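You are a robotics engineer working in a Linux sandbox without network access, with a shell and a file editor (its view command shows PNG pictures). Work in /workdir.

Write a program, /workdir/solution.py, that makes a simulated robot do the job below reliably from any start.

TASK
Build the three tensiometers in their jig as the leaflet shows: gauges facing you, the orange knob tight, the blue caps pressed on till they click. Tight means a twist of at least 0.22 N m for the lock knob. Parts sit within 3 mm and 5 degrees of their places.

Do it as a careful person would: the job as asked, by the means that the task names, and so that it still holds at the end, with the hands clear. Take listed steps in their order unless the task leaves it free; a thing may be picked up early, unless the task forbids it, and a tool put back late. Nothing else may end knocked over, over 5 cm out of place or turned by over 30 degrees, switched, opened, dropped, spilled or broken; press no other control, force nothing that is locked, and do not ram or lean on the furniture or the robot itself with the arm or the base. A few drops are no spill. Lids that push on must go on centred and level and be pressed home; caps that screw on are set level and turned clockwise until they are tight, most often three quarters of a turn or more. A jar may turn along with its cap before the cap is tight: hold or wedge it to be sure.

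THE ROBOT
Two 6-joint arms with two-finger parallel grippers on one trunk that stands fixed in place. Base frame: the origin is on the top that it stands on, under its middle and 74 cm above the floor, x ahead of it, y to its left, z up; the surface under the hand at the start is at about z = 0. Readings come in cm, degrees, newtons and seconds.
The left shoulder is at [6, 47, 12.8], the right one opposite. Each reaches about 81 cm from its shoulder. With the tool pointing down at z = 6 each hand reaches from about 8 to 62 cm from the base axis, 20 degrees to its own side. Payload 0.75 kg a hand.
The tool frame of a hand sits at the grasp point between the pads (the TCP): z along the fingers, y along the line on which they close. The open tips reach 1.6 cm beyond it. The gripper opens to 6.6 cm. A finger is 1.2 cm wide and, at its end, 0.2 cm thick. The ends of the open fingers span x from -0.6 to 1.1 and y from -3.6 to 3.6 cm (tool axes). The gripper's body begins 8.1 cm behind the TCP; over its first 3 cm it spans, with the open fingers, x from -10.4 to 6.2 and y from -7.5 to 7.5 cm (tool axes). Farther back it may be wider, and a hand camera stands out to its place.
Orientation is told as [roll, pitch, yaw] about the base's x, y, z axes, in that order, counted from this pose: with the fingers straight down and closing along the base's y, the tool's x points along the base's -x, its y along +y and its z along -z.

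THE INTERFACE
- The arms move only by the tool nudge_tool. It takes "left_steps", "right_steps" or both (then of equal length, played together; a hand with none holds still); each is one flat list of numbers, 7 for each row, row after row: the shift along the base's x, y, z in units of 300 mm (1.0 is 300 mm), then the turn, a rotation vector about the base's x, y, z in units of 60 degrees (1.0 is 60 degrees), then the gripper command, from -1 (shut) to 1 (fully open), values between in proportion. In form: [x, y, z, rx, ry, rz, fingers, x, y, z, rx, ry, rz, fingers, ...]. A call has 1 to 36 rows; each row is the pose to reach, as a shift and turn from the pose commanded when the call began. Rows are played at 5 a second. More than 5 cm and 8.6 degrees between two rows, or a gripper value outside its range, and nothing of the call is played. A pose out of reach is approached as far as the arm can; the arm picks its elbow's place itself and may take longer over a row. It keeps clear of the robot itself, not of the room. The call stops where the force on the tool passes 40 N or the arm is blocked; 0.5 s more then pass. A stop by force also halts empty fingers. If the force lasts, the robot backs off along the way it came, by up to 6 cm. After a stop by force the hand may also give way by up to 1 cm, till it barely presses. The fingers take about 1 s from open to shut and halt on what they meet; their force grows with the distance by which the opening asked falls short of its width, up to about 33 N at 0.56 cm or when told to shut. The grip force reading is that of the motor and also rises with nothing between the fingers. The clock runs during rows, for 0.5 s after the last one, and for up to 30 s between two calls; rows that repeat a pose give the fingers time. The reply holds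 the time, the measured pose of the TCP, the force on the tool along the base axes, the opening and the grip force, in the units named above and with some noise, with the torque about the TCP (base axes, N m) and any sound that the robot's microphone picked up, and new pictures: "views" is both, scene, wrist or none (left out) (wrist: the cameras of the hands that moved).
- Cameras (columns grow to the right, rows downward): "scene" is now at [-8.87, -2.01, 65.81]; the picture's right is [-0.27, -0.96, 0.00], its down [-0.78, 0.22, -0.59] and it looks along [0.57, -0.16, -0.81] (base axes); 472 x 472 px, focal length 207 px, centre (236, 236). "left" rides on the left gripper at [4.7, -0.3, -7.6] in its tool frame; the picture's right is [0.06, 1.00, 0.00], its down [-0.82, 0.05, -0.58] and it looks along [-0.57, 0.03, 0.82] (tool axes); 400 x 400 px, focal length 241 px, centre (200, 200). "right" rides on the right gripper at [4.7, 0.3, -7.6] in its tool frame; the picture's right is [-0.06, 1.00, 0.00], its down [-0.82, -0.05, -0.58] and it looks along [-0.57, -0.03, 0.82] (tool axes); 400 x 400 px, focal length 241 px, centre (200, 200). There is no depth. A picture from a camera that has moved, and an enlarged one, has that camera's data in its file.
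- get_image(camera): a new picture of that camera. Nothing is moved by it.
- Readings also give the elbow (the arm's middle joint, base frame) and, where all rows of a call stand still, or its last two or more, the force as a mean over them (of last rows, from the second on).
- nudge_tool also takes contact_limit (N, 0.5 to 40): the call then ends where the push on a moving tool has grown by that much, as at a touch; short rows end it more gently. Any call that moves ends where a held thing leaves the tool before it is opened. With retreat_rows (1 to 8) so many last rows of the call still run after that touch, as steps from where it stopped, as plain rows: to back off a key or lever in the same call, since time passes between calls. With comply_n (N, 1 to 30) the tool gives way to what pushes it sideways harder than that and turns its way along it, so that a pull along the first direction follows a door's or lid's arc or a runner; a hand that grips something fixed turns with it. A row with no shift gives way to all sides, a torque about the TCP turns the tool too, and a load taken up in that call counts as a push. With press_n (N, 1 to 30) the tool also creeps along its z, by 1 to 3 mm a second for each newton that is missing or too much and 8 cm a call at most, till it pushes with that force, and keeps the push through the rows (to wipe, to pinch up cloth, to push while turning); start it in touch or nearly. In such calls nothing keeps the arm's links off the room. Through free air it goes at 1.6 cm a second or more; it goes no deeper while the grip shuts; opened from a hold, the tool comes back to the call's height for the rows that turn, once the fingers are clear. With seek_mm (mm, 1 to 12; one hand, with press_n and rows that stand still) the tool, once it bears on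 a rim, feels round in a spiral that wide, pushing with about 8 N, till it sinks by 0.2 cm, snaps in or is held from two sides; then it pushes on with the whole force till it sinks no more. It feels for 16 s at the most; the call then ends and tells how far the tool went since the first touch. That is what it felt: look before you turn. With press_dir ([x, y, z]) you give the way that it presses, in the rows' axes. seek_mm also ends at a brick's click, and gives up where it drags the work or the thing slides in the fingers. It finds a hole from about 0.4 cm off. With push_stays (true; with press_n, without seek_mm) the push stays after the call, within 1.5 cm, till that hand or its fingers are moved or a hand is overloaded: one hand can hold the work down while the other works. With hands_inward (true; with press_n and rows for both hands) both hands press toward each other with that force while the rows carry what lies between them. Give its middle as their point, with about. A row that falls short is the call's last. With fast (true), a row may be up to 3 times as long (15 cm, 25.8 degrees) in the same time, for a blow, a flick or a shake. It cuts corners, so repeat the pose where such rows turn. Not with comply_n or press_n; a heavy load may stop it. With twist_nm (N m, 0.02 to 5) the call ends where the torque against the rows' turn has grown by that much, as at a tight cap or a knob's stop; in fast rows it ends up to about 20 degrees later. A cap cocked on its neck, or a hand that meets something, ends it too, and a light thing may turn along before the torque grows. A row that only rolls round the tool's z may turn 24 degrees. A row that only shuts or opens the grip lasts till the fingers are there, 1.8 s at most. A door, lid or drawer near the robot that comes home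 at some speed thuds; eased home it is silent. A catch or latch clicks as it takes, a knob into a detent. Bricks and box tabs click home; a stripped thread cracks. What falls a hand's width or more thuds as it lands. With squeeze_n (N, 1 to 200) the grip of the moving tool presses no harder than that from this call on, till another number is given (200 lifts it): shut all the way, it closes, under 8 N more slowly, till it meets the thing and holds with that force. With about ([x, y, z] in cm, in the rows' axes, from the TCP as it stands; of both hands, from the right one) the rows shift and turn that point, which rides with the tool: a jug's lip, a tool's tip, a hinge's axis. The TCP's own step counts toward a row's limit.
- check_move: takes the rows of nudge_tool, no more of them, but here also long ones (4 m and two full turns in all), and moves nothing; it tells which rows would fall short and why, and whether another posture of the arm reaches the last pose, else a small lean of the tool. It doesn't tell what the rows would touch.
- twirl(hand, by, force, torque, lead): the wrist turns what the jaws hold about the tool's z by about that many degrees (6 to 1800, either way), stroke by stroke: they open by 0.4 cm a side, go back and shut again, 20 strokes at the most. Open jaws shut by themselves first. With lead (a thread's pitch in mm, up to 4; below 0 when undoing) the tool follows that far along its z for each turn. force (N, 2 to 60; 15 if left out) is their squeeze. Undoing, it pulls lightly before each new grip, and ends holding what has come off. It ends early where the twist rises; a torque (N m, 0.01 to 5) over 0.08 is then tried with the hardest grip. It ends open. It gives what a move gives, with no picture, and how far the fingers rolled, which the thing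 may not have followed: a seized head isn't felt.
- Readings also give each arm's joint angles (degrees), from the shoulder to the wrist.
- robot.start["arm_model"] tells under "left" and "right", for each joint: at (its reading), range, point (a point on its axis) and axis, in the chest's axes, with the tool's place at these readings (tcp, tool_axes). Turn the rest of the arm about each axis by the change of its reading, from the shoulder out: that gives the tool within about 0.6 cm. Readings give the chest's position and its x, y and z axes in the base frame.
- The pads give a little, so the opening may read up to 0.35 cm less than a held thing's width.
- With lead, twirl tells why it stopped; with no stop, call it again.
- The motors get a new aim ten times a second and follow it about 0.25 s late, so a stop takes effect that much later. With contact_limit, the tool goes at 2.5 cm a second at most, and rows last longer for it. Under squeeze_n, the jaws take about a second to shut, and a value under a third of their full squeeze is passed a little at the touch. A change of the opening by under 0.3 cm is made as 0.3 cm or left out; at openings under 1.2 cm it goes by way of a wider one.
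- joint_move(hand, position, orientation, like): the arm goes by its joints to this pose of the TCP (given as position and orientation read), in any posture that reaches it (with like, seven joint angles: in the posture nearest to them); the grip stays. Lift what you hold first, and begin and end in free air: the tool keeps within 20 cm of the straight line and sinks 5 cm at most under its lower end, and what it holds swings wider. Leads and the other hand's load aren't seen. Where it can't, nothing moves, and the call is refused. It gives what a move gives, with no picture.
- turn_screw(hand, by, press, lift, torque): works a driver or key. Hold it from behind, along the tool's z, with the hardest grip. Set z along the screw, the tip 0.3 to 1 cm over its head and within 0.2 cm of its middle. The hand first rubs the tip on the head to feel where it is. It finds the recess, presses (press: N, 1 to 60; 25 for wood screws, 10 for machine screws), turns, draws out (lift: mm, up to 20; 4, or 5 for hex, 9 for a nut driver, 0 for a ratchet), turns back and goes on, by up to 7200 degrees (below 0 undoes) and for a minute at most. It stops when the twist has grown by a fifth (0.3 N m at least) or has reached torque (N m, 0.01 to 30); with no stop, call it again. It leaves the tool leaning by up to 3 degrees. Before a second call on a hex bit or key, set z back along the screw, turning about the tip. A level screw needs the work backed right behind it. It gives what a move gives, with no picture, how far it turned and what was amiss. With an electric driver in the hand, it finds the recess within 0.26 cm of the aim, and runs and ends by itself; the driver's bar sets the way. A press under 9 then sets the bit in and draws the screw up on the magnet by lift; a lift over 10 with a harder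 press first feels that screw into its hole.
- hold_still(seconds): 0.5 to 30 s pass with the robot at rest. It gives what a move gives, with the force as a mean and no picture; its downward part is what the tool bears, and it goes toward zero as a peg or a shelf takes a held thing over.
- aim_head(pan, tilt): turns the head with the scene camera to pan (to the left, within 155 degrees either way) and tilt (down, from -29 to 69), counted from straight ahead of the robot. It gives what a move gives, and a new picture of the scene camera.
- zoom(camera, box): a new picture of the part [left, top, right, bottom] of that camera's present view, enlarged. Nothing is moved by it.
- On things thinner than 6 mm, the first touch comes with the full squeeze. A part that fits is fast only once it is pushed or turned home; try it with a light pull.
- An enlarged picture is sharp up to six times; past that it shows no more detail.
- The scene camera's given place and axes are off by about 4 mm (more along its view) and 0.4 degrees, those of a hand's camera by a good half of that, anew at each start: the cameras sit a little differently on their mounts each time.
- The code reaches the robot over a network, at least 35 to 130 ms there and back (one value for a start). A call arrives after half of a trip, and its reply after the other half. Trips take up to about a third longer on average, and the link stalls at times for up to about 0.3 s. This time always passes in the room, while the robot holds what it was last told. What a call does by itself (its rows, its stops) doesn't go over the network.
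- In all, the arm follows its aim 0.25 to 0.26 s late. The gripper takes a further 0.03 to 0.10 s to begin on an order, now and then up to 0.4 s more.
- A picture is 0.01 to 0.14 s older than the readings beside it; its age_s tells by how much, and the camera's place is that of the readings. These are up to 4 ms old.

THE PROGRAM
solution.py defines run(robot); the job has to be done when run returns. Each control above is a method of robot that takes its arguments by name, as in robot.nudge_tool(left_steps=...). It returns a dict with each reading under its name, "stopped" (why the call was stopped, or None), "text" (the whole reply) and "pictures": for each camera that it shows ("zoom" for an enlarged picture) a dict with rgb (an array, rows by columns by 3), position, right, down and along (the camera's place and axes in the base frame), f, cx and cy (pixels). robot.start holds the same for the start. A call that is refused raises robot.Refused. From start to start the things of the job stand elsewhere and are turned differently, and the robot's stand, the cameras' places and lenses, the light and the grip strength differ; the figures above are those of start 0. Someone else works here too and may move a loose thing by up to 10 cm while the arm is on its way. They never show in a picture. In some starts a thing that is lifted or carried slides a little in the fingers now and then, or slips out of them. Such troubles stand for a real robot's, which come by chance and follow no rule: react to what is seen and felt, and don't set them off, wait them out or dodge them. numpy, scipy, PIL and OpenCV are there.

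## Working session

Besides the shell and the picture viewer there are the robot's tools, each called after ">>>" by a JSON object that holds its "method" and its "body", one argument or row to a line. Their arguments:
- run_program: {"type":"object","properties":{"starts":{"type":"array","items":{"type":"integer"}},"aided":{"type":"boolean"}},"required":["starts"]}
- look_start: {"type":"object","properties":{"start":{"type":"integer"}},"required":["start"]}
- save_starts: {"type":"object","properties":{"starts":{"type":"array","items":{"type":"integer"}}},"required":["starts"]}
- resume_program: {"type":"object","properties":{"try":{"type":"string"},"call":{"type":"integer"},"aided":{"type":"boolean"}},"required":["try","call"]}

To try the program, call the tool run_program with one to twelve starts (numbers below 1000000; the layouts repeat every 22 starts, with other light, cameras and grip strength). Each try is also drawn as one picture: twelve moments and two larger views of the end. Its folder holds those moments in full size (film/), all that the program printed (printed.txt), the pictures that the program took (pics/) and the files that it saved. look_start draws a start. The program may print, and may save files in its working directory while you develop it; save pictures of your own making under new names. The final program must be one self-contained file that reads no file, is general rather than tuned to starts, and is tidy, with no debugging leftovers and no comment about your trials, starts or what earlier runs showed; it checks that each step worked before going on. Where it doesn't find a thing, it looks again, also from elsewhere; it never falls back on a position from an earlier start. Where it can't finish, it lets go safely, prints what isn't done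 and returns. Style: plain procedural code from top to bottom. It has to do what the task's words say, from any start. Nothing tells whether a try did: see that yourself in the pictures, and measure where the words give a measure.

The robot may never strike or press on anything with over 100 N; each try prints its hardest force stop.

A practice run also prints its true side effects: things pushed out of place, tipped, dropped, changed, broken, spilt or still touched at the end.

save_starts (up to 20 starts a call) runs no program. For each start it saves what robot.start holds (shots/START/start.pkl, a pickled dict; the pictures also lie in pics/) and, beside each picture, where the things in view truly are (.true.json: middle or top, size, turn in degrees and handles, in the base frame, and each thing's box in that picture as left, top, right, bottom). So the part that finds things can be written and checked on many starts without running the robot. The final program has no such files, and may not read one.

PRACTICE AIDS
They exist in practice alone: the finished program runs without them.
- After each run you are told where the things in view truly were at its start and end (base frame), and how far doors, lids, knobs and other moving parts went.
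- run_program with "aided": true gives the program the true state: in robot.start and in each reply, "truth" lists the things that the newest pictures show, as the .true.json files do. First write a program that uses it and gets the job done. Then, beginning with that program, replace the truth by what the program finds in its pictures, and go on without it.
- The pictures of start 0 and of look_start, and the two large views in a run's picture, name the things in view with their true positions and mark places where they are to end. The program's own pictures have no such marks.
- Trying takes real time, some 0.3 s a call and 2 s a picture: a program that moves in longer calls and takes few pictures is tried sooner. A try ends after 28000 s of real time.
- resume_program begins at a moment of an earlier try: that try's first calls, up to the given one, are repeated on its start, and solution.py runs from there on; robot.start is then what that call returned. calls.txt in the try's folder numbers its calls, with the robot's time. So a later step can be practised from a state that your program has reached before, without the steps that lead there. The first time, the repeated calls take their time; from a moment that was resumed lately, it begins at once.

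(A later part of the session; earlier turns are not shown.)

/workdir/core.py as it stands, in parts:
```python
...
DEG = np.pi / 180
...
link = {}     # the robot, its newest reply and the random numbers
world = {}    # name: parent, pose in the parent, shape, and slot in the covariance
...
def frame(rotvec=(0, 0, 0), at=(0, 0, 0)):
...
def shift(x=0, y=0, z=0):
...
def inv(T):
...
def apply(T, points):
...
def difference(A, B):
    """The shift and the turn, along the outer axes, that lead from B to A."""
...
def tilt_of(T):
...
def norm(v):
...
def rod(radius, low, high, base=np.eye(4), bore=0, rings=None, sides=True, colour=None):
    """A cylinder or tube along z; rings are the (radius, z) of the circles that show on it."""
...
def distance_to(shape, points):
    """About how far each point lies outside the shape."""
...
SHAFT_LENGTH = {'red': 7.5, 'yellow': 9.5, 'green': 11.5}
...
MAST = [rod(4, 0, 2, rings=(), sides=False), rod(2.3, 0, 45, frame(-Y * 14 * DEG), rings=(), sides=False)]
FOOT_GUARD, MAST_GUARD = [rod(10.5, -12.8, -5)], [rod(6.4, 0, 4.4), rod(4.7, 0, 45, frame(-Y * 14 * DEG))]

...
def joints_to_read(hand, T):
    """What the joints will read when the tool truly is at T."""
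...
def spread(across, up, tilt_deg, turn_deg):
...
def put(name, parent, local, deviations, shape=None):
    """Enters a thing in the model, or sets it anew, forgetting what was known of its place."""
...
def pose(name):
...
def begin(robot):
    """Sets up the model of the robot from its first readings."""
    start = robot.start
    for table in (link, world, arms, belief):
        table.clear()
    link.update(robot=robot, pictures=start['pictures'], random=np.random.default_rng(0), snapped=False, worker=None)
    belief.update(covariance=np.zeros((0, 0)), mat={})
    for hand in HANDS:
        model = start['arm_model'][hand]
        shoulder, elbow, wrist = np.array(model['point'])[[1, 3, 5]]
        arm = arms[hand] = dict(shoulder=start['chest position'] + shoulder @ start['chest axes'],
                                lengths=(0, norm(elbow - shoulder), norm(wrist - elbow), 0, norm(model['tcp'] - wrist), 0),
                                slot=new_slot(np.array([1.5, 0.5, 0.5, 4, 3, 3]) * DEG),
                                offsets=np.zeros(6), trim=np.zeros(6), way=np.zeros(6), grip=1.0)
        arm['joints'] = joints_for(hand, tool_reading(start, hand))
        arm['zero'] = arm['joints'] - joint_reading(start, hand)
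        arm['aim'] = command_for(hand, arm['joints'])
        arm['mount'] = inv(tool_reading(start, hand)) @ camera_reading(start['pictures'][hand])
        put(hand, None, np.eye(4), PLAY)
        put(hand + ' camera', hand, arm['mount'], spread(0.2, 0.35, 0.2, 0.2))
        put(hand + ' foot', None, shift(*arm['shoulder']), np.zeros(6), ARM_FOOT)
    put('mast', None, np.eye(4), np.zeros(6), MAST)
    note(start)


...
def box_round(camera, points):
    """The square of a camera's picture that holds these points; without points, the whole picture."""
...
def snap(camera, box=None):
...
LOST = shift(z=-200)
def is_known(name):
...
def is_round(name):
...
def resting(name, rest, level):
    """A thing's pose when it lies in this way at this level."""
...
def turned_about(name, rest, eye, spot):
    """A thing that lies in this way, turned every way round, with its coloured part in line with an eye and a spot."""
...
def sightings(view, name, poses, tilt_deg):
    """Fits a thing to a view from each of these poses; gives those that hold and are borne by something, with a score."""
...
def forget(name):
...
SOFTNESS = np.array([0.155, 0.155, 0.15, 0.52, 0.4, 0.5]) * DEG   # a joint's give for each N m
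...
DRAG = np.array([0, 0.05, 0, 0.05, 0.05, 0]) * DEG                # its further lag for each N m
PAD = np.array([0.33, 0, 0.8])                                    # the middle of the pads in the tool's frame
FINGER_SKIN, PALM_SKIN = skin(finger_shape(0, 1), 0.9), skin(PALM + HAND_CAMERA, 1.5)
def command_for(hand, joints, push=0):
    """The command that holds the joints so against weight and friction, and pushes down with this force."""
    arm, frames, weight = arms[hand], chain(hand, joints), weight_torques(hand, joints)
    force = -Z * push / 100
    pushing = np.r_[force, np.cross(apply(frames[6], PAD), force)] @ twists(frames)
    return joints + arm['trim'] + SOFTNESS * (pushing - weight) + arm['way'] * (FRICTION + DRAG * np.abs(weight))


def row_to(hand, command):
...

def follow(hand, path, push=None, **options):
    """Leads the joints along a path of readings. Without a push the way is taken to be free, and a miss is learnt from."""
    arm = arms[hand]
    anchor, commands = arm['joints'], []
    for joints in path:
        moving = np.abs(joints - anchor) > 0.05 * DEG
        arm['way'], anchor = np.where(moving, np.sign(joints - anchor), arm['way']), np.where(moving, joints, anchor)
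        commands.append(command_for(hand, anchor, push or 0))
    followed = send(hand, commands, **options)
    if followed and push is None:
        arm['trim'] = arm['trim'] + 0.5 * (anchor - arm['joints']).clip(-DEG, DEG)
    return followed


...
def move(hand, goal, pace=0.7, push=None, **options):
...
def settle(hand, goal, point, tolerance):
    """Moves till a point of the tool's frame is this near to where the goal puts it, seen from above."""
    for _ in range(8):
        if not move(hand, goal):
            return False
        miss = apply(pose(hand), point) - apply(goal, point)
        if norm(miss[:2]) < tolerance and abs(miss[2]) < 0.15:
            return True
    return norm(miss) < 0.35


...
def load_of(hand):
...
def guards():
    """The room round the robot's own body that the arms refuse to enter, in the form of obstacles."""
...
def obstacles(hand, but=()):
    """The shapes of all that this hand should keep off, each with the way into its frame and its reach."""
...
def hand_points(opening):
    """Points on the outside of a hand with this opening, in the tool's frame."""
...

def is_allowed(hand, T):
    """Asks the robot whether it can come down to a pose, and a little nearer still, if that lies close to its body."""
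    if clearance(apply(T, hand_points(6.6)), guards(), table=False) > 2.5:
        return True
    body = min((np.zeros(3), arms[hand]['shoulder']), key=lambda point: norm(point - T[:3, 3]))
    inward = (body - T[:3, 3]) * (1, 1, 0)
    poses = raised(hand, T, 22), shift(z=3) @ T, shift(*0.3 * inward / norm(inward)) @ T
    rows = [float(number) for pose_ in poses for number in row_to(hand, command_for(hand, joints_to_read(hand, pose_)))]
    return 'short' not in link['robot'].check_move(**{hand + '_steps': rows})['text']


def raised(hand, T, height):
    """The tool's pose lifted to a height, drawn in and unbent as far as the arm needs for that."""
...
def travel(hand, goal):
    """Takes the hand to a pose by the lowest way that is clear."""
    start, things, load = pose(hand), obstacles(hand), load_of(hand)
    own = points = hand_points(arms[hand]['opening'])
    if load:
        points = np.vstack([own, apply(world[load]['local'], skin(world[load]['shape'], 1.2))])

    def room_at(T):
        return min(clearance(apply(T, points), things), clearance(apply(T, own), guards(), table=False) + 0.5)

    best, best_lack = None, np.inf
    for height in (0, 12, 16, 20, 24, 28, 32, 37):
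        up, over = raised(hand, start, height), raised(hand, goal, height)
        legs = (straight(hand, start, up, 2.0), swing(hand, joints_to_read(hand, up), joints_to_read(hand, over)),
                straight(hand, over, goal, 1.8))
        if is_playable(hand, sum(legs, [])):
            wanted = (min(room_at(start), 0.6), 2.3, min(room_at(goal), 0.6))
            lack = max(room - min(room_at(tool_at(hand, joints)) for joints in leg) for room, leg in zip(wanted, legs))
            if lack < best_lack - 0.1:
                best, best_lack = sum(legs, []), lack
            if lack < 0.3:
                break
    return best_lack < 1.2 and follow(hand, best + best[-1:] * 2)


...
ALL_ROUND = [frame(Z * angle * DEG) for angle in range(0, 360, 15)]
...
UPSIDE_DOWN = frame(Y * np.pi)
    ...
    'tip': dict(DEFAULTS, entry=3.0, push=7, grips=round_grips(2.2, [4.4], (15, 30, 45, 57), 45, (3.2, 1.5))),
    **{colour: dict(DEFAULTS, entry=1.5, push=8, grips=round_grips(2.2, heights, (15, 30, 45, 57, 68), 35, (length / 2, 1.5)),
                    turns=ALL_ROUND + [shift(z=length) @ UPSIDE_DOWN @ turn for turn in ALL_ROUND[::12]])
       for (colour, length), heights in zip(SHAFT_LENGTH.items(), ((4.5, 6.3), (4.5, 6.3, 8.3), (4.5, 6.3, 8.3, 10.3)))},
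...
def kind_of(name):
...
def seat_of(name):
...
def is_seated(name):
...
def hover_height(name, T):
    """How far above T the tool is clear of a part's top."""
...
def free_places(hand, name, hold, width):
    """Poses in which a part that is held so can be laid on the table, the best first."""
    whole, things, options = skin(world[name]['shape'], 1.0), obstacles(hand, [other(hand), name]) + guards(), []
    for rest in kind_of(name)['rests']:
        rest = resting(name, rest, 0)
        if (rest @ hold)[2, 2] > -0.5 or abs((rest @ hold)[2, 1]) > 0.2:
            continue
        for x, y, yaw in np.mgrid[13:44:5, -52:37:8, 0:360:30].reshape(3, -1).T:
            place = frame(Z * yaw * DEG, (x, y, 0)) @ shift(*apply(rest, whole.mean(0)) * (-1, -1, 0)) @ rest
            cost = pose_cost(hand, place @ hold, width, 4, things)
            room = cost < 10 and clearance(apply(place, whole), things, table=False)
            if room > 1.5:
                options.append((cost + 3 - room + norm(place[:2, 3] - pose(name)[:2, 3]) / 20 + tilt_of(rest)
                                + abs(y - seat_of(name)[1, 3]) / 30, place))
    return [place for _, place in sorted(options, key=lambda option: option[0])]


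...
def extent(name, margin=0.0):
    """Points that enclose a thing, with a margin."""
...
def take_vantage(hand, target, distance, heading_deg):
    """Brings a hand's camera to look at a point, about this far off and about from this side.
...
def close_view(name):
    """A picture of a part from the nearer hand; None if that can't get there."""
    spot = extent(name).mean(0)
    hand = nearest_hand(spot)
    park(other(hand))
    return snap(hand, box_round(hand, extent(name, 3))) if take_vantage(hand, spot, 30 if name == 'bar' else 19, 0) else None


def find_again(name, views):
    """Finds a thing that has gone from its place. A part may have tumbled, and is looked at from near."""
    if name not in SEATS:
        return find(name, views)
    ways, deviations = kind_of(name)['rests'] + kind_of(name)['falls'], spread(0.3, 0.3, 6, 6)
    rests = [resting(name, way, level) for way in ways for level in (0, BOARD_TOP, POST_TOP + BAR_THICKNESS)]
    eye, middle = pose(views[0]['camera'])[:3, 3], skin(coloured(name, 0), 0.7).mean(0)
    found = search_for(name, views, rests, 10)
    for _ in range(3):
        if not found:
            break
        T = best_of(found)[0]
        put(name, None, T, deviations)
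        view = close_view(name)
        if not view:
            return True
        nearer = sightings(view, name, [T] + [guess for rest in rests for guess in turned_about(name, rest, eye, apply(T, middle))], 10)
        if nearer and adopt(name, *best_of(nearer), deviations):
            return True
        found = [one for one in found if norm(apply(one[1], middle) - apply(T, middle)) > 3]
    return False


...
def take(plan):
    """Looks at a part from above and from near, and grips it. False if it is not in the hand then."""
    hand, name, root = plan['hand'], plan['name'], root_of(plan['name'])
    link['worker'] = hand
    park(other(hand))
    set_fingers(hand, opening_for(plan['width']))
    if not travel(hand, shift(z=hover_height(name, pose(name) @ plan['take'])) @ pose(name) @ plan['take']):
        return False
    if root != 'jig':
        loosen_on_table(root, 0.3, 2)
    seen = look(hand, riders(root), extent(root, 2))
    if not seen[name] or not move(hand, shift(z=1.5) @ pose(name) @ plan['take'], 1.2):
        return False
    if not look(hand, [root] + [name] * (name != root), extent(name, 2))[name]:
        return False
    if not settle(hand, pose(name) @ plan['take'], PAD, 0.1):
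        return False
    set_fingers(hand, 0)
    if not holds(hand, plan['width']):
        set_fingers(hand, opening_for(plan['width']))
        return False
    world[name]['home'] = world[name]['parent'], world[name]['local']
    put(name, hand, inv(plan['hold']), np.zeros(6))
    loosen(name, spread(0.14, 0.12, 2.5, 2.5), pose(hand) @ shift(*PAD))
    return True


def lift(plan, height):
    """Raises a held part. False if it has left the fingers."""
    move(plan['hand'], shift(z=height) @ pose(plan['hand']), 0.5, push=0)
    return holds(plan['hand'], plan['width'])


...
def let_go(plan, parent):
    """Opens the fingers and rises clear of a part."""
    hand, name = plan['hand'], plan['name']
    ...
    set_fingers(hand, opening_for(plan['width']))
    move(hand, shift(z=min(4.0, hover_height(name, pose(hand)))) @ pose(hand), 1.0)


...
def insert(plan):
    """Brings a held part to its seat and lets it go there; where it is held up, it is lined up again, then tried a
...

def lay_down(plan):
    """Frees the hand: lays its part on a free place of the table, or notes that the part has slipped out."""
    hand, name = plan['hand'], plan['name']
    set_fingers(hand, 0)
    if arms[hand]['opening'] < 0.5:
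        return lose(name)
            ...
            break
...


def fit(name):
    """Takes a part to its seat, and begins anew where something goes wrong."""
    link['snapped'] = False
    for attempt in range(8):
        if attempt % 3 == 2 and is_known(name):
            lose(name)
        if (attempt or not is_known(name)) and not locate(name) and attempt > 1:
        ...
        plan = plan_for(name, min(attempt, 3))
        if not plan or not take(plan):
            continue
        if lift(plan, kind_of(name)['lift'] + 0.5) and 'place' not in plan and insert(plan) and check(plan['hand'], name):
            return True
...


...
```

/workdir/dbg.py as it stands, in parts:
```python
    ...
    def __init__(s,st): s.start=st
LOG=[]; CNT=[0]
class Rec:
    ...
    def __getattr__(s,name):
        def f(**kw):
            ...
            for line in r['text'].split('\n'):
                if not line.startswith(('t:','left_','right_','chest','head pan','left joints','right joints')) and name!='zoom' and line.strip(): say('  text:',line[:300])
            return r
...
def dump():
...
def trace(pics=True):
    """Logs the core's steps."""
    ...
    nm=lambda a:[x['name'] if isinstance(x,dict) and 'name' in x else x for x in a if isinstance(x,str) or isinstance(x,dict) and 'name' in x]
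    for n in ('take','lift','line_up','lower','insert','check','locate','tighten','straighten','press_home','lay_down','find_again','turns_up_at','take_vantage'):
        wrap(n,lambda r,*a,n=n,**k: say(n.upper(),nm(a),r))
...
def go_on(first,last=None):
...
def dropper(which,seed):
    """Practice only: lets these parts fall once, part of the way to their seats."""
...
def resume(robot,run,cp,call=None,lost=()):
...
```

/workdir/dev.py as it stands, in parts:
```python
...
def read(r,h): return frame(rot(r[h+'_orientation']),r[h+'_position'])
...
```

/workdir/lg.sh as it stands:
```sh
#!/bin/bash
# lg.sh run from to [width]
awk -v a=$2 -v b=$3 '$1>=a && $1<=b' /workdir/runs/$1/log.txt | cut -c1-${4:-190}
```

```bash
cd /workdir && ls runs/037_start25/si_08[5-7]* runs/037_start25/si_09*; cat tmp/si3.py; sed -n 1,25p tmp/si.py
```

```text
runs/037_start25/si_0850_1377.pkl
runs/037_start25/si_0853_1382.pkl
runs/037_start25/si_0857_1389.pkl
runs/037_start25/si_0857_1391.pkl
runs/037_start25/si_0857_1392.pkl
runs/037_start25/si_0861_1400.pkl
runs/037_start25/si_0864_1406.pkl
runs/037_start25/si_0867_1412.pkl
runs/037_start25/si_0870_1418.pkl
runs/037_start25/si_0873_1424.pkl
runs/037_start25/si_0876_1430.pkl
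runs/037_start25/si_0901_1481.pkl
runs/037_start25/si_0901_1482.pkl
runs/037_start25/si_0901_1483.pkl
runs/037_start25/si_0915_1513.pkl
runs/037_start25/si_0915_1514.pkl
runs/037_start25/si_0915_1515.pkl
runs/037_start25/si_0985_1647.pkl
runs/037_start25/si_0985_1648.pkl
runs/037_start25/si_0985_1649.pkl
runs/037_start25/si_0988_1655.pkl
import sys,time; sys.path.insert(0,'/workdir/tmp')
from si import *
name,poses,view=load(sys.argv[1]); world[name]['local']=LOST; t=time.time()
m0=c.match; ALL=[]
def m(view,name,T,cov):
    f=m0(view,name,T,cov)
    if f: ALL.append((f['fit'],f['colour'],f['count'],moved(T,f['step'])))
    return f
c.match=m
r=c.sightings(view,name,poses,10); r.sort(key=lambda o:-o[0]); ALL.sort(key=lambda o:-o[0]*o[2]**.25)
print(len(poses),len(ALL),'%.0fs'%(time.time()-t),*['%.2f %s t%.0f y%.0f;'%(sc,T[:3,3].round(1),c.tilt_of(T)*57.3,c.yaw_of(T)*57.3) for sc,T,_ in r[:4]])
ims=[]
for f,col,n,T in ALL[:4]:
    world[name]['local']=T; ims.append(overlay(view,[name])); print('%.2f %.2f %d'%(f,col,n),T[:3,3],'mid',apply(T,(-.98,0,2.71)),'x',T[:3,0],'z',T[:3,2])
sheet(ims,cols=2,size=500)
import sys; sys.path.insert(0,'/workdir')
from dbg import *
from core import *
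def load(f):
    w,a,b,name,poses,view=pickle.load(open(f,'rb'))
    for t,s in ((c.world,w),(c.arms,a),(c.belief,b)): t.clear(); t.update(s)
    link['random']=np.random.default_rng(0); return name,poses,view
if __name__=='__main__':
    ims=[]
    for f in sys.argv[1:]:
        name,poses,view=load(f); world[name]['local']=LOST
        im=view['smooth'].clip(0,255).astype('u1'); m=unexplained(view,coloured(name)[0])>0
        a=im.copy(); a[m]=(255,0,255); ims.append(a)
        if 'changed' in view: b=im.copy(); b[view['changed']]=(255,0,0); ims.append(b)
    sheet(ims,cols=2,size=500)
```

```bash
cd /workdir && export OMP_NUM_THREADS=1 && python3 tmp/si3.py runs/037_start25/si_0850_1377.pkl
```

```text
115 39 2s
0.64 1.00 98 [ 31.47 -37.49   0.8 ] mid [ 30.81 -37.73   3.6 ] x [-0.83 -0.05 -0.55] z [-0.54 -0.1   0.83]
0.61 1.00 98 [ 31.31 -37.16   0.86] mid [ 30.67 -37.45   3.65] x [-0.68 -0.48 -0.55] z [-0.48 -0.28  0.83]
0.59 1.00 102 [ 31.42 -36.61   0.53] mid [ 30.83 -37.81   3.08] x [-0.38 -0.56 -0.74] z [-0.35 -0.65  0.68]
0.59 1.00 102 [ 31.42 -36.61   0.53] mid [ 30.83 -37.81   3.08] x [-0.37 -0.57 -0.74] z [-0.35 -0.65  0.68]
```

View /workdir/tmp/a.png

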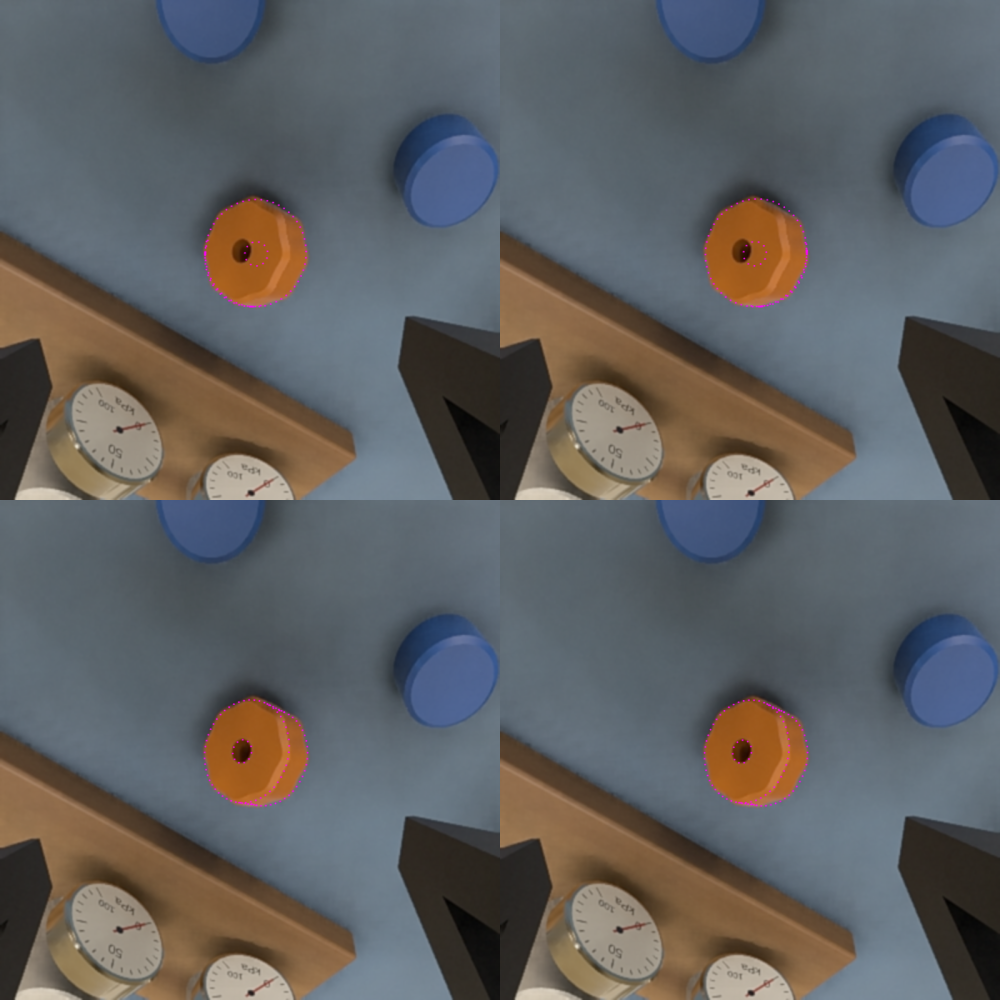

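```bash
cd /workdir && cp core.py tmp/core_037.py && python3 - <<'E'
def edit(p,*pairs):
    s=open(p).read()
    for a,b in pairs:
        assert s.count(a)==1,(p,a,s.count(a)); s=s.replace(a,b)
    open(p,'w').write(s)
edit('src/b_things.py',("[rod(10.5, -12.8, -5)]","[rod(11.2, -12.8, -4.5)]"))
edit('src/c_model.py',("offsets=np.zeros(6), trim=np.zeros(6), way","offsets=np.zeros(6), way"))
edit('src/f_move.py',
("return joints + arm['trim'] + SOFTNESS","return joints + SOFTNESS"),
('''def follow(hand, path, push=None, **options):
    """Leads the joints along a path of readings. Without a push the way is taken to be free, and a miss is learnt from."""''',
'''def follow(hand, path, push=None, in_the_open=False, **options):
    """Leads the joints along a path of readings. Without a push, a miss at its end tells where the command truly
    lies; a large miss is believed only in the open, for elsewhere the hand may have met something."""'''),
("        arm['trim'] = arm['trim'] + 0.5 * (anchor - arm['joints']).clip(-DEG, DEG)\n",
"""        miss = arm['joints'] - anchor
        small = miss.clip(-USUAL_MISS, USUAL_MISS)
        arm['aim'] = arm['aim'] + small / 2 + in_the_open * (miss - small)
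"""),
("PAD = np.array","USUAL_MISS = np.array([0.5, 0.5, 0.5, 1, 1, 1]) * DEG             # how far a free joint may end from its goal\nPAD = np.array"),
('''    """Moves till a point of the tool's frame is this near to where the goal puts it, seen from above."""
    for _ in range(8):
        if not move(hand, goal):
            return False
        miss = apply(pose(hand), point) - apply(goal, point)
        if norm(miss[:2]) < tolerance and abs(miss[2]) < 0.15:
            return True
    return norm(miss) < 0.35
''','''    """Moves till a point of the tool's frame is this near to where the goal puts it, or till the hand is held up."""
    miss = np.zeros(3)
    for _ in range(8):
        if not move(hand, goal):
            return False
        before, miss = miss, apply(pose(hand), point) - apply(goal, point)
        held_up = norm(miss) > 0.9 or miss[2] > max(0.15, before[2] - 0.02) and before[2] > 0.15
        if held_up or norm(miss[:2]) < tolerance and abs(miss[2]) < 0.15:
            break
    return norm(miss) < 0.35
'''),
('''def is_allowed(hand, T):''','''def above(T, height):
    """A pose of the tool this much higher, and farther out where the hand would come too near the robot's body."""
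    T = shift(z=height) @ T
    for shape, back, _ in guards():
        outward = apply(back, T[:3, 3]) * (1, 1, 0)
        while distance_to(shape, apply(back @ T, hand_points(4.5))).min() < 1.2:
            T = shift(*0.3 * outward / norm(outward)) @ T
    return T


def is_allowed(hand, T):'''),
("poses = raised(hand, T, 22), shift(z=3) @ T, shift(*0.3 * inward / norm(inward)) @ T\n    rows = [float(number) for pose_ in poses for number in row_to(hand, command_for(hand, joints_to_read(hand, pose_)))]",
 "way = raised(hand, above(T, 3), 22), above(T, 3), shift(*0.3 * inward / norm(inward)) @ T\n    rows = [float(number) for stop in way for number in row_to(hand, command_for(hand, joints_to_read(hand, stop)))]"),
('''    start, things, load = pose(hand), obstacles(hand), load_of(hand)
''','''    if norm(difference(above(pose(hand), 0), pose(hand))) > 0.5:
        move(hand, above(pose(hand), 0), push=0)
    start, things, load = pose(hand), obstacles(hand), load_of(hand)
'''),
("follow(hand, best + best[-1:] * 2)","follow(hand, best + best[-1:] * 2, in_the_open=True)"),
)
edit('src/g_plan.py',
(""", 35, (length / 2, 1.5)),
                    turns=ALL_ROUND + [shift(z=length) @ UPSIDE_DOWN @ turn for turn in ALL_ROUND[::12]])""",", 35, (length / 2, 1.5)))"),
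("""    for rest in kind_of(name)['rests']:
        rest = resting(name, rest, 0)
""","""    for rest in kind_of(name)['rests']:
        rest = resting(name, rest, 0) @ frame(Z * np.arctan2(hold[0, 1], hold[1, 1]) * is_round(name))
"""))
edit('src/h_job.py',
("    return snap(hand, box_round(hand, extent(name, 3))) if take_vantage(hand, spot, 30 if name == 'bar' else 19, 0) else None",
 "    if take_vantage(hand, spot, 30 if name == 'bar' else 19, 0):\n        return snap(hand, box_round(hand, extent(name, 11 if name == 'knob' else 3)))"),
("""        if not view:
            return True
        nearer = sightings(view, name, [T] + [guess for rest in rests for guess in turned_about(name, rest, eye, apply(T, middle))], 10)
""","""        poses = [T] + [guess for rest in rests for guess in turned_about(name, rest, eye, apply(T, middle))]
        nearer = sightings(view, name, poses, 10) if view else forget(name)
"""),
("travel(hand, shift(z=hover_height(name, pose(name) @ plan['take'])) @ pose(name) @ plan['take'])","travel(hand, above(pose(name) @ plan['take'], hover_height(name, pose(name) @ plan['take'])))"),
("move(hand, shift(z=1.5) @ pose(name) @ plan['take'], 1.2)","move(hand, above(pose(name) @ plan['take'], 1.5), 1.2)"),
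("move(plan['hand'], shift(z=height) @ pose(plan['hand']), 0.5, push=0)","move(plan['hand'], above(pose(plan['hand']), height), 0.5, push=0)"),
("move(hand, shift(z=min(4.0, hover_height(name, pose(hand)))) @ pose(hand), 1.0)","move(hand, above(pose(hand), min(4.0, hover_height(name, pose(hand)))), 1.0)"),
('''    link['snapped'] = False
    for attempt in range(8):
        if attempt % 3 == 2 and is_known(name):
''','''    link['snapped'], misses = False, 0
    for attempt in range(8):
        if misses % 3 == 2 and is_known(name):
'''),
('''        if not plan or not take(plan):
            continue
''','''        misses = 0 if plan and take(plan) else misses + 1
        if misses:
            continue
'''),
('''            lay_down(plan)
    return is_seated(name)
''','''            lay_down(plan)
            if 'shaft' in name and 'place' not in plan and 'last seen' in world[name] and is_known(name):
                turn_over(name)
    return is_seated(name)
'''),
('''def fit(name):''','''def turn_over(name):
    """Takes a fallen shaft to lie the other way round: its ends look alike, but only one goes on the tip."""
    put(name, None, pose(name) @ shift(z=SHAFT_LENGTH[name.split()[0]]) @ UPSIDE_DOWN, spread(0.2, 0.2, 2, 2))


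def fit(name):'''),
)
E
python3 build.py; grep -n "trim" core.py dbg.py; sed -i "s/'straighten','press_home',/'straighten','press_home','turn_over',/" dbg.py; sed -i "s/if not line.startswith(('t:',/if not line.startswith(('stops so far','t:',/" dbg.py
export OMP_NUM_THREADS=1; cat > tmp/si5.py <<'E'
import sys,time; sys.path.insert(0,'/workdir/tmp')
from si import *
for f in sys.argv[1:]:
  for k in (2.8,):
    name,poses,view=load(f); world[name]['local']=LOST
    n=int(view['size']/k); k=view['size']/n
    rgb=cv2.resize(view['smooth'],(n,n),interpolation=cv2.INTER_AREA)
    v=dict(camera=view['camera'],f=view['f']/k,centre=(view['centre']+.5)/k-.5,size=n,maps={},smooth=cv2.GaussianBlur(rgb,(0,0),.7),light=cv2.GaussianBlur((rgb/255)**2.2,(0,0),.7))
    m0=c.match; F=[]
    def m(*a): r=m0(*a); F.append(r['fit'] if r else 0); return r
    c.match=m; r=c.sightings(v,name,poses,10); c.match=m0; r.sort(key=lambda o:-o[0])
    print('%.2f'%max(F),*['%.2f %s t%.0f z%s;'%(sc,T[:3,3].round(1),c.tilt_of(T)*57.3,T[:3,2].round(2)) for sc,T,_ in r[:3]])
E
python3 tmp/si5.py runs/037_start25/si_08{50,61,67,76}_*.pkl
```

```text
0.89 1.81 [ 31.5 -36.6   0.4] t48 z[-0.37 -0.64  0.67]; 1.77 [ 31.5 -36.6   0.4] t47 z[-0.35 -0.65  0.68]; 1.69 [ 31.5 -36.6   0.4] t48 z[-0.37 -0.64  0.67];
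0.90 1.81 [ 31.5 -36.6   0.4] t48 z[-0.37 -0.64  0.67]; 1.80 [ 31.4 -36.6   0.5] t47 z[-0.32 -0.65  0.69]; 1.78 [ 31.5 -36.6   0.5] t49 z[-0.39 -0.64  0.66];
0.89 1.73 [ 31.5 -36.6   0.5] t48 z[-0.36 -0.64  0.67]; 1.55 [ 31.7 -36.6   0.4] t50 z[-0.44 -0.62  0.65]; 1.37 [ 31.2 -36.5   0.5] t46 z[-0.19 -0.7   0.69];
0.86 1.69 [ 31.6 -36.6   0.2] t46 z[-0.35 -0.63  0.69]; 1.62 [ 31.6 -36.6   0.3] t47 z[-0.37 -0.64  0.68]; 1.60 [ 31.8 -36.6   0.2] t48 z[-0.44 -0.6   0.67];
```

```bash
cd /workdir && cat > solution.py <<'E'
import sys; sys.path.insert(0, '/workdir')
import dbg, core as c
dbg.trace()
def run(robot):
    try:
        dbg.resume(robot,'037_start29','red shaft',161,['yellow shaft'])
        c.put('red shaft','jig',c.inv(c.pose('jig'))@c.seat_of('red shaft'),c.spread(.05,.05,1,1))
        dbg.go_on('yellow shaft','green shaft')
    finally:
        dbg.dump()
E
./lg.sh 037_start29 158 162 150
```

```text
158 travel right True t 262.20 q [ 34.  -7. 101.  -2.  59.   6.] miss [-0.06 -0.02  7.81]
158 DROP yellow shaft 0.71 [ 36.22 -26.72  18.54]
159   text: heard: thud, thud
159 fingers right 3.27 3.26 0.00
160 fingers right 0 0.00 17.50
160 INSERT ['yellow shaft'] False
161 fingers right 0 0.00 16.20
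161 LAY_DOWN ['yellow shaft'] None
162 travel right True t 269.10 q [ -1. -19.  96.   1.  96.   0.] miss [-0.02  0.05 -0.17]
```

>>> {"method": "resume_program", "body": {
  "try": "037_start29",
  "call": 161
}}

```text
start 29: the program ran to its end; ended at 384 s after 65 calls; force stops 0; side effects: none; picture: runs/040_start29/film.png
truly, at the start (base frame, cm): porous tip middle [13.6, 6.2, 4.9], turned -163.0 degrees; tensiometer shaft middle [23.5, 2.7, 5.4], turned -163.0 degrees; gauge head middle [37.8, -52.9, 4.4], turned -42.0 degrees; porous tip middle [15.4, 0.2, 4.9], turned -163.0 degrees; tensiometer shaft middle [25.3, -3.2, 6.4], turned -163.0 degrees; gauge head middle [41.5, -58.4, 4.4], turned -65.0 degrees; porous tip middle [17.2, -5.7, 4.9], turned -163.0 degrees; tensiometer shaft middle [21.7, 8.6, 7.4], turned -163.0 degrees; gauge head middle [45.5, -64.4, 4.4], turned -50.0 degrees; steady bar middle [23.3, -27.5, 0.6], turned -93.0 degrees; filler cap middle [16.6, -36.8, 0.9], turned -155.0 degrees; filler cap middle [23.1, -50.5, 0.9], turned 149.0 degrees; filler cap middle [28.2, -48.7, 0.9], turned 168.0 degrees; lock knob middle [18.0, -58.8, 1.1], turned -179.0 degrees; gauge board middle [41.4, -58.7, 1.5], turned -56.0 degrees
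truly, at the end (base frame, cm): porous tip middle [35.5, -19.5, 4.9], turned 89.0 degrees; tensiometer shaft middle [35.5, -19.6, 10.4], turned 134.0 degrees; gauge head middle [37.8, -52.9, 4.4], turned -42.0 degrees; porous tip middle [35.5, -27.0, 4.9], turned 166.0 degrees; tensiometer shaft middle [35.5, -27.0, 11.4], turned 28.0 degrees; gauge head middle [41.5, -58.4, 4.4], turned -65.0 degrees; porous tip middle [35.4, -34.5, 4.9], turned 106.0 degrees; tensiometer shaft middle [35.4, -34.5, 12.4], turned 136.0 degrees; gauge head middle [45.5, -64.4, 4.4], turned -50.0 degrees; steady bar middle [23.3, -27.5, 0.6], turned -93.0 degrees; filler cap middle [16.6, -36.8, 0.9], turned -155.0 degrees; filler cap middle [23.1, -50.5, 0.9], turned 149.0 degrees; filler cap middle [28.2, -48.7, 0.9], turned 168.0 degrees; lock knob middle [18.0, -58.8, 1.1], turned -179.0 degrees; gauge board middle [41.4, -58.7, 1.5], turned -56.0 degrees; leaflet middle [63.5, -63.7, 13.3], turned -87.0 degrees
```

```bash
cd /workdir; ./lg.sh 040_start29 0 1000 150 | grep -E "PLAN|FIT|travel|LOWER|TURN|ADOPT"
```

```text
162 travel right True t 269.20 q [ -1. -19.  96.   1.  95.   0.] miss [ 0.11 -0.28 -0.55]
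167 travel right True t 282.90 q [58. 18. 95. -5. 55. 22.] miss [ 0.07 -0.05 -0.01]
168 ADOPT yellow shaft True [33.15 -5.    1.14] tilt 89 yaw 161 fit 0.87 col 1.00
168 PLAN yellow shaft right at [33.15 -5.    1.14] tilt 89 (head 69 lean 33 z 2.3) (head -29 lean 57 z 11.4) spin 0 w 2.20
170 travel right True t 296.70 q [ 57.  21. 108. -12.  21.   4.] miss [ 0.23 -0.27 -0.04]
178 travel right True t 313.80 q [ 13.  39.  71.  40. 115.  44.] miss [ 0.14 -0.11 -0.17]
193 LOWER ['yellow shaft'] 0.02
198 FIT yellow shaft True [-0.14  0.05  0.16  0.17  0.15  0.63] t 334.10
198 PLAN green shaft right at [21.48  8.76  1.65] tilt 0 (head 78 lean 30 z 7.0) (head 16 lean 30 z 11.9) spin 0 w 2.20
200 travel right True t 346.50 q [73. 36. 62.  4. 54. -6.] miss [-0.1   0.18  0.2 ]
209 travel right True t 363.40 q [ 25. -11. 119.  -7.  45.  15.] miss [-0.   -0.05 -0.13]
221 LOWER ['green shaft'] -0.03
225 FIT green shaft True [-0.01 -0.01  0.02 -0.    0.01  3.92] t 379.50
226 travel right True t 383.70 q [ -1. -19.  96.   1.  96.   0.] miss [-0.12  0.07 -0.14]
```

```bash
cd /workdir && for r in runs/037_start25 runs/037_start29 runs/037_start31 runs/040_start29 runs/026_start23 runs/026_start24 runs/026_start26 runs/026_start27 runs/026_start30; do echo $r $(ls -l --time-style=+%H:%M:%S -tr $r/*.jpg | sed -n '1p;$p' | awk '{print $6}') $(ls -l --time-style=+%H:%M:%S $r/film.png | awk '{print $6}'); done; nproc; uptime; du -sh runs; df -h /workdir | tail -1
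```

```text
runs/037_start25 15:17:53 16:03:04 00:00:00
runs/037_start29 15:17:41 16:51:16 00:00:00
runs/037_start31 15:17:32 15:52:39 00:00:00
runs/040_start29 17:25:23 17:28:03 00:00:00
runs/026_start23 11:05:07 11:50:17 00:00:00
runs/026_start24 11:05:05 11:40:50 00:00:00
runs/026_start26 11:05:19 11:47:47 00:00:00
runs/026_start27 11:04:26 11:54:20 00:00:00
runs/026_start30 11:04:09 11:50:17 00:00:00
2
 17:29:01 up 11:57,  0 users,  load average: 0.04, 0.05, 0.01
4.2G	runs
/dev/vda        252G  6.1G   76G   8% /
```

```bash
cd /workdir && python3 - <<'E'
s=open('dbg.py').read()
s=s.replace("            pre={h:","            if CNT[0]>LIMIT[0]: raise Enough()\n            pre={h:").replace("LOG=[]; CNT=[0]","LOG=[]; CNT=[0]; LIMIT=[1200]\nclass Enough(Exception): pass")
open('dbg.py','w').write(s)
E
cat > tmp/sol_drop.py <<'E'
import sys; sys.path.insert(0, '/workdir')
import os, dbg, core as c
dbg.trace()
DROPS={49:['cap 2'],52:['cap 1'],56:['knob'],45:['head 2'],64:['knob'],57:['head 0'],47:['green shaft'],50:['red shaft'],51:['cap 0'],65:['tip 2','head 1'],54:['yellow shaft','cap 2']}
def run(robot):
    k=int(os.getcwd().split('start')[-1])
    dbg.dropper(DROPS.get(k,[]),k)
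    try:
        c.run(dbg.Rec(robot))
    except dbg.Enough:
        print('call limit')
    finally:
        dbg.dump()
E
cp tmp/sol_drop.py solution.py; rm -rf runs/00[0-9]_* runs/01[0-9]_*/pics
```

```text
(no output)
```

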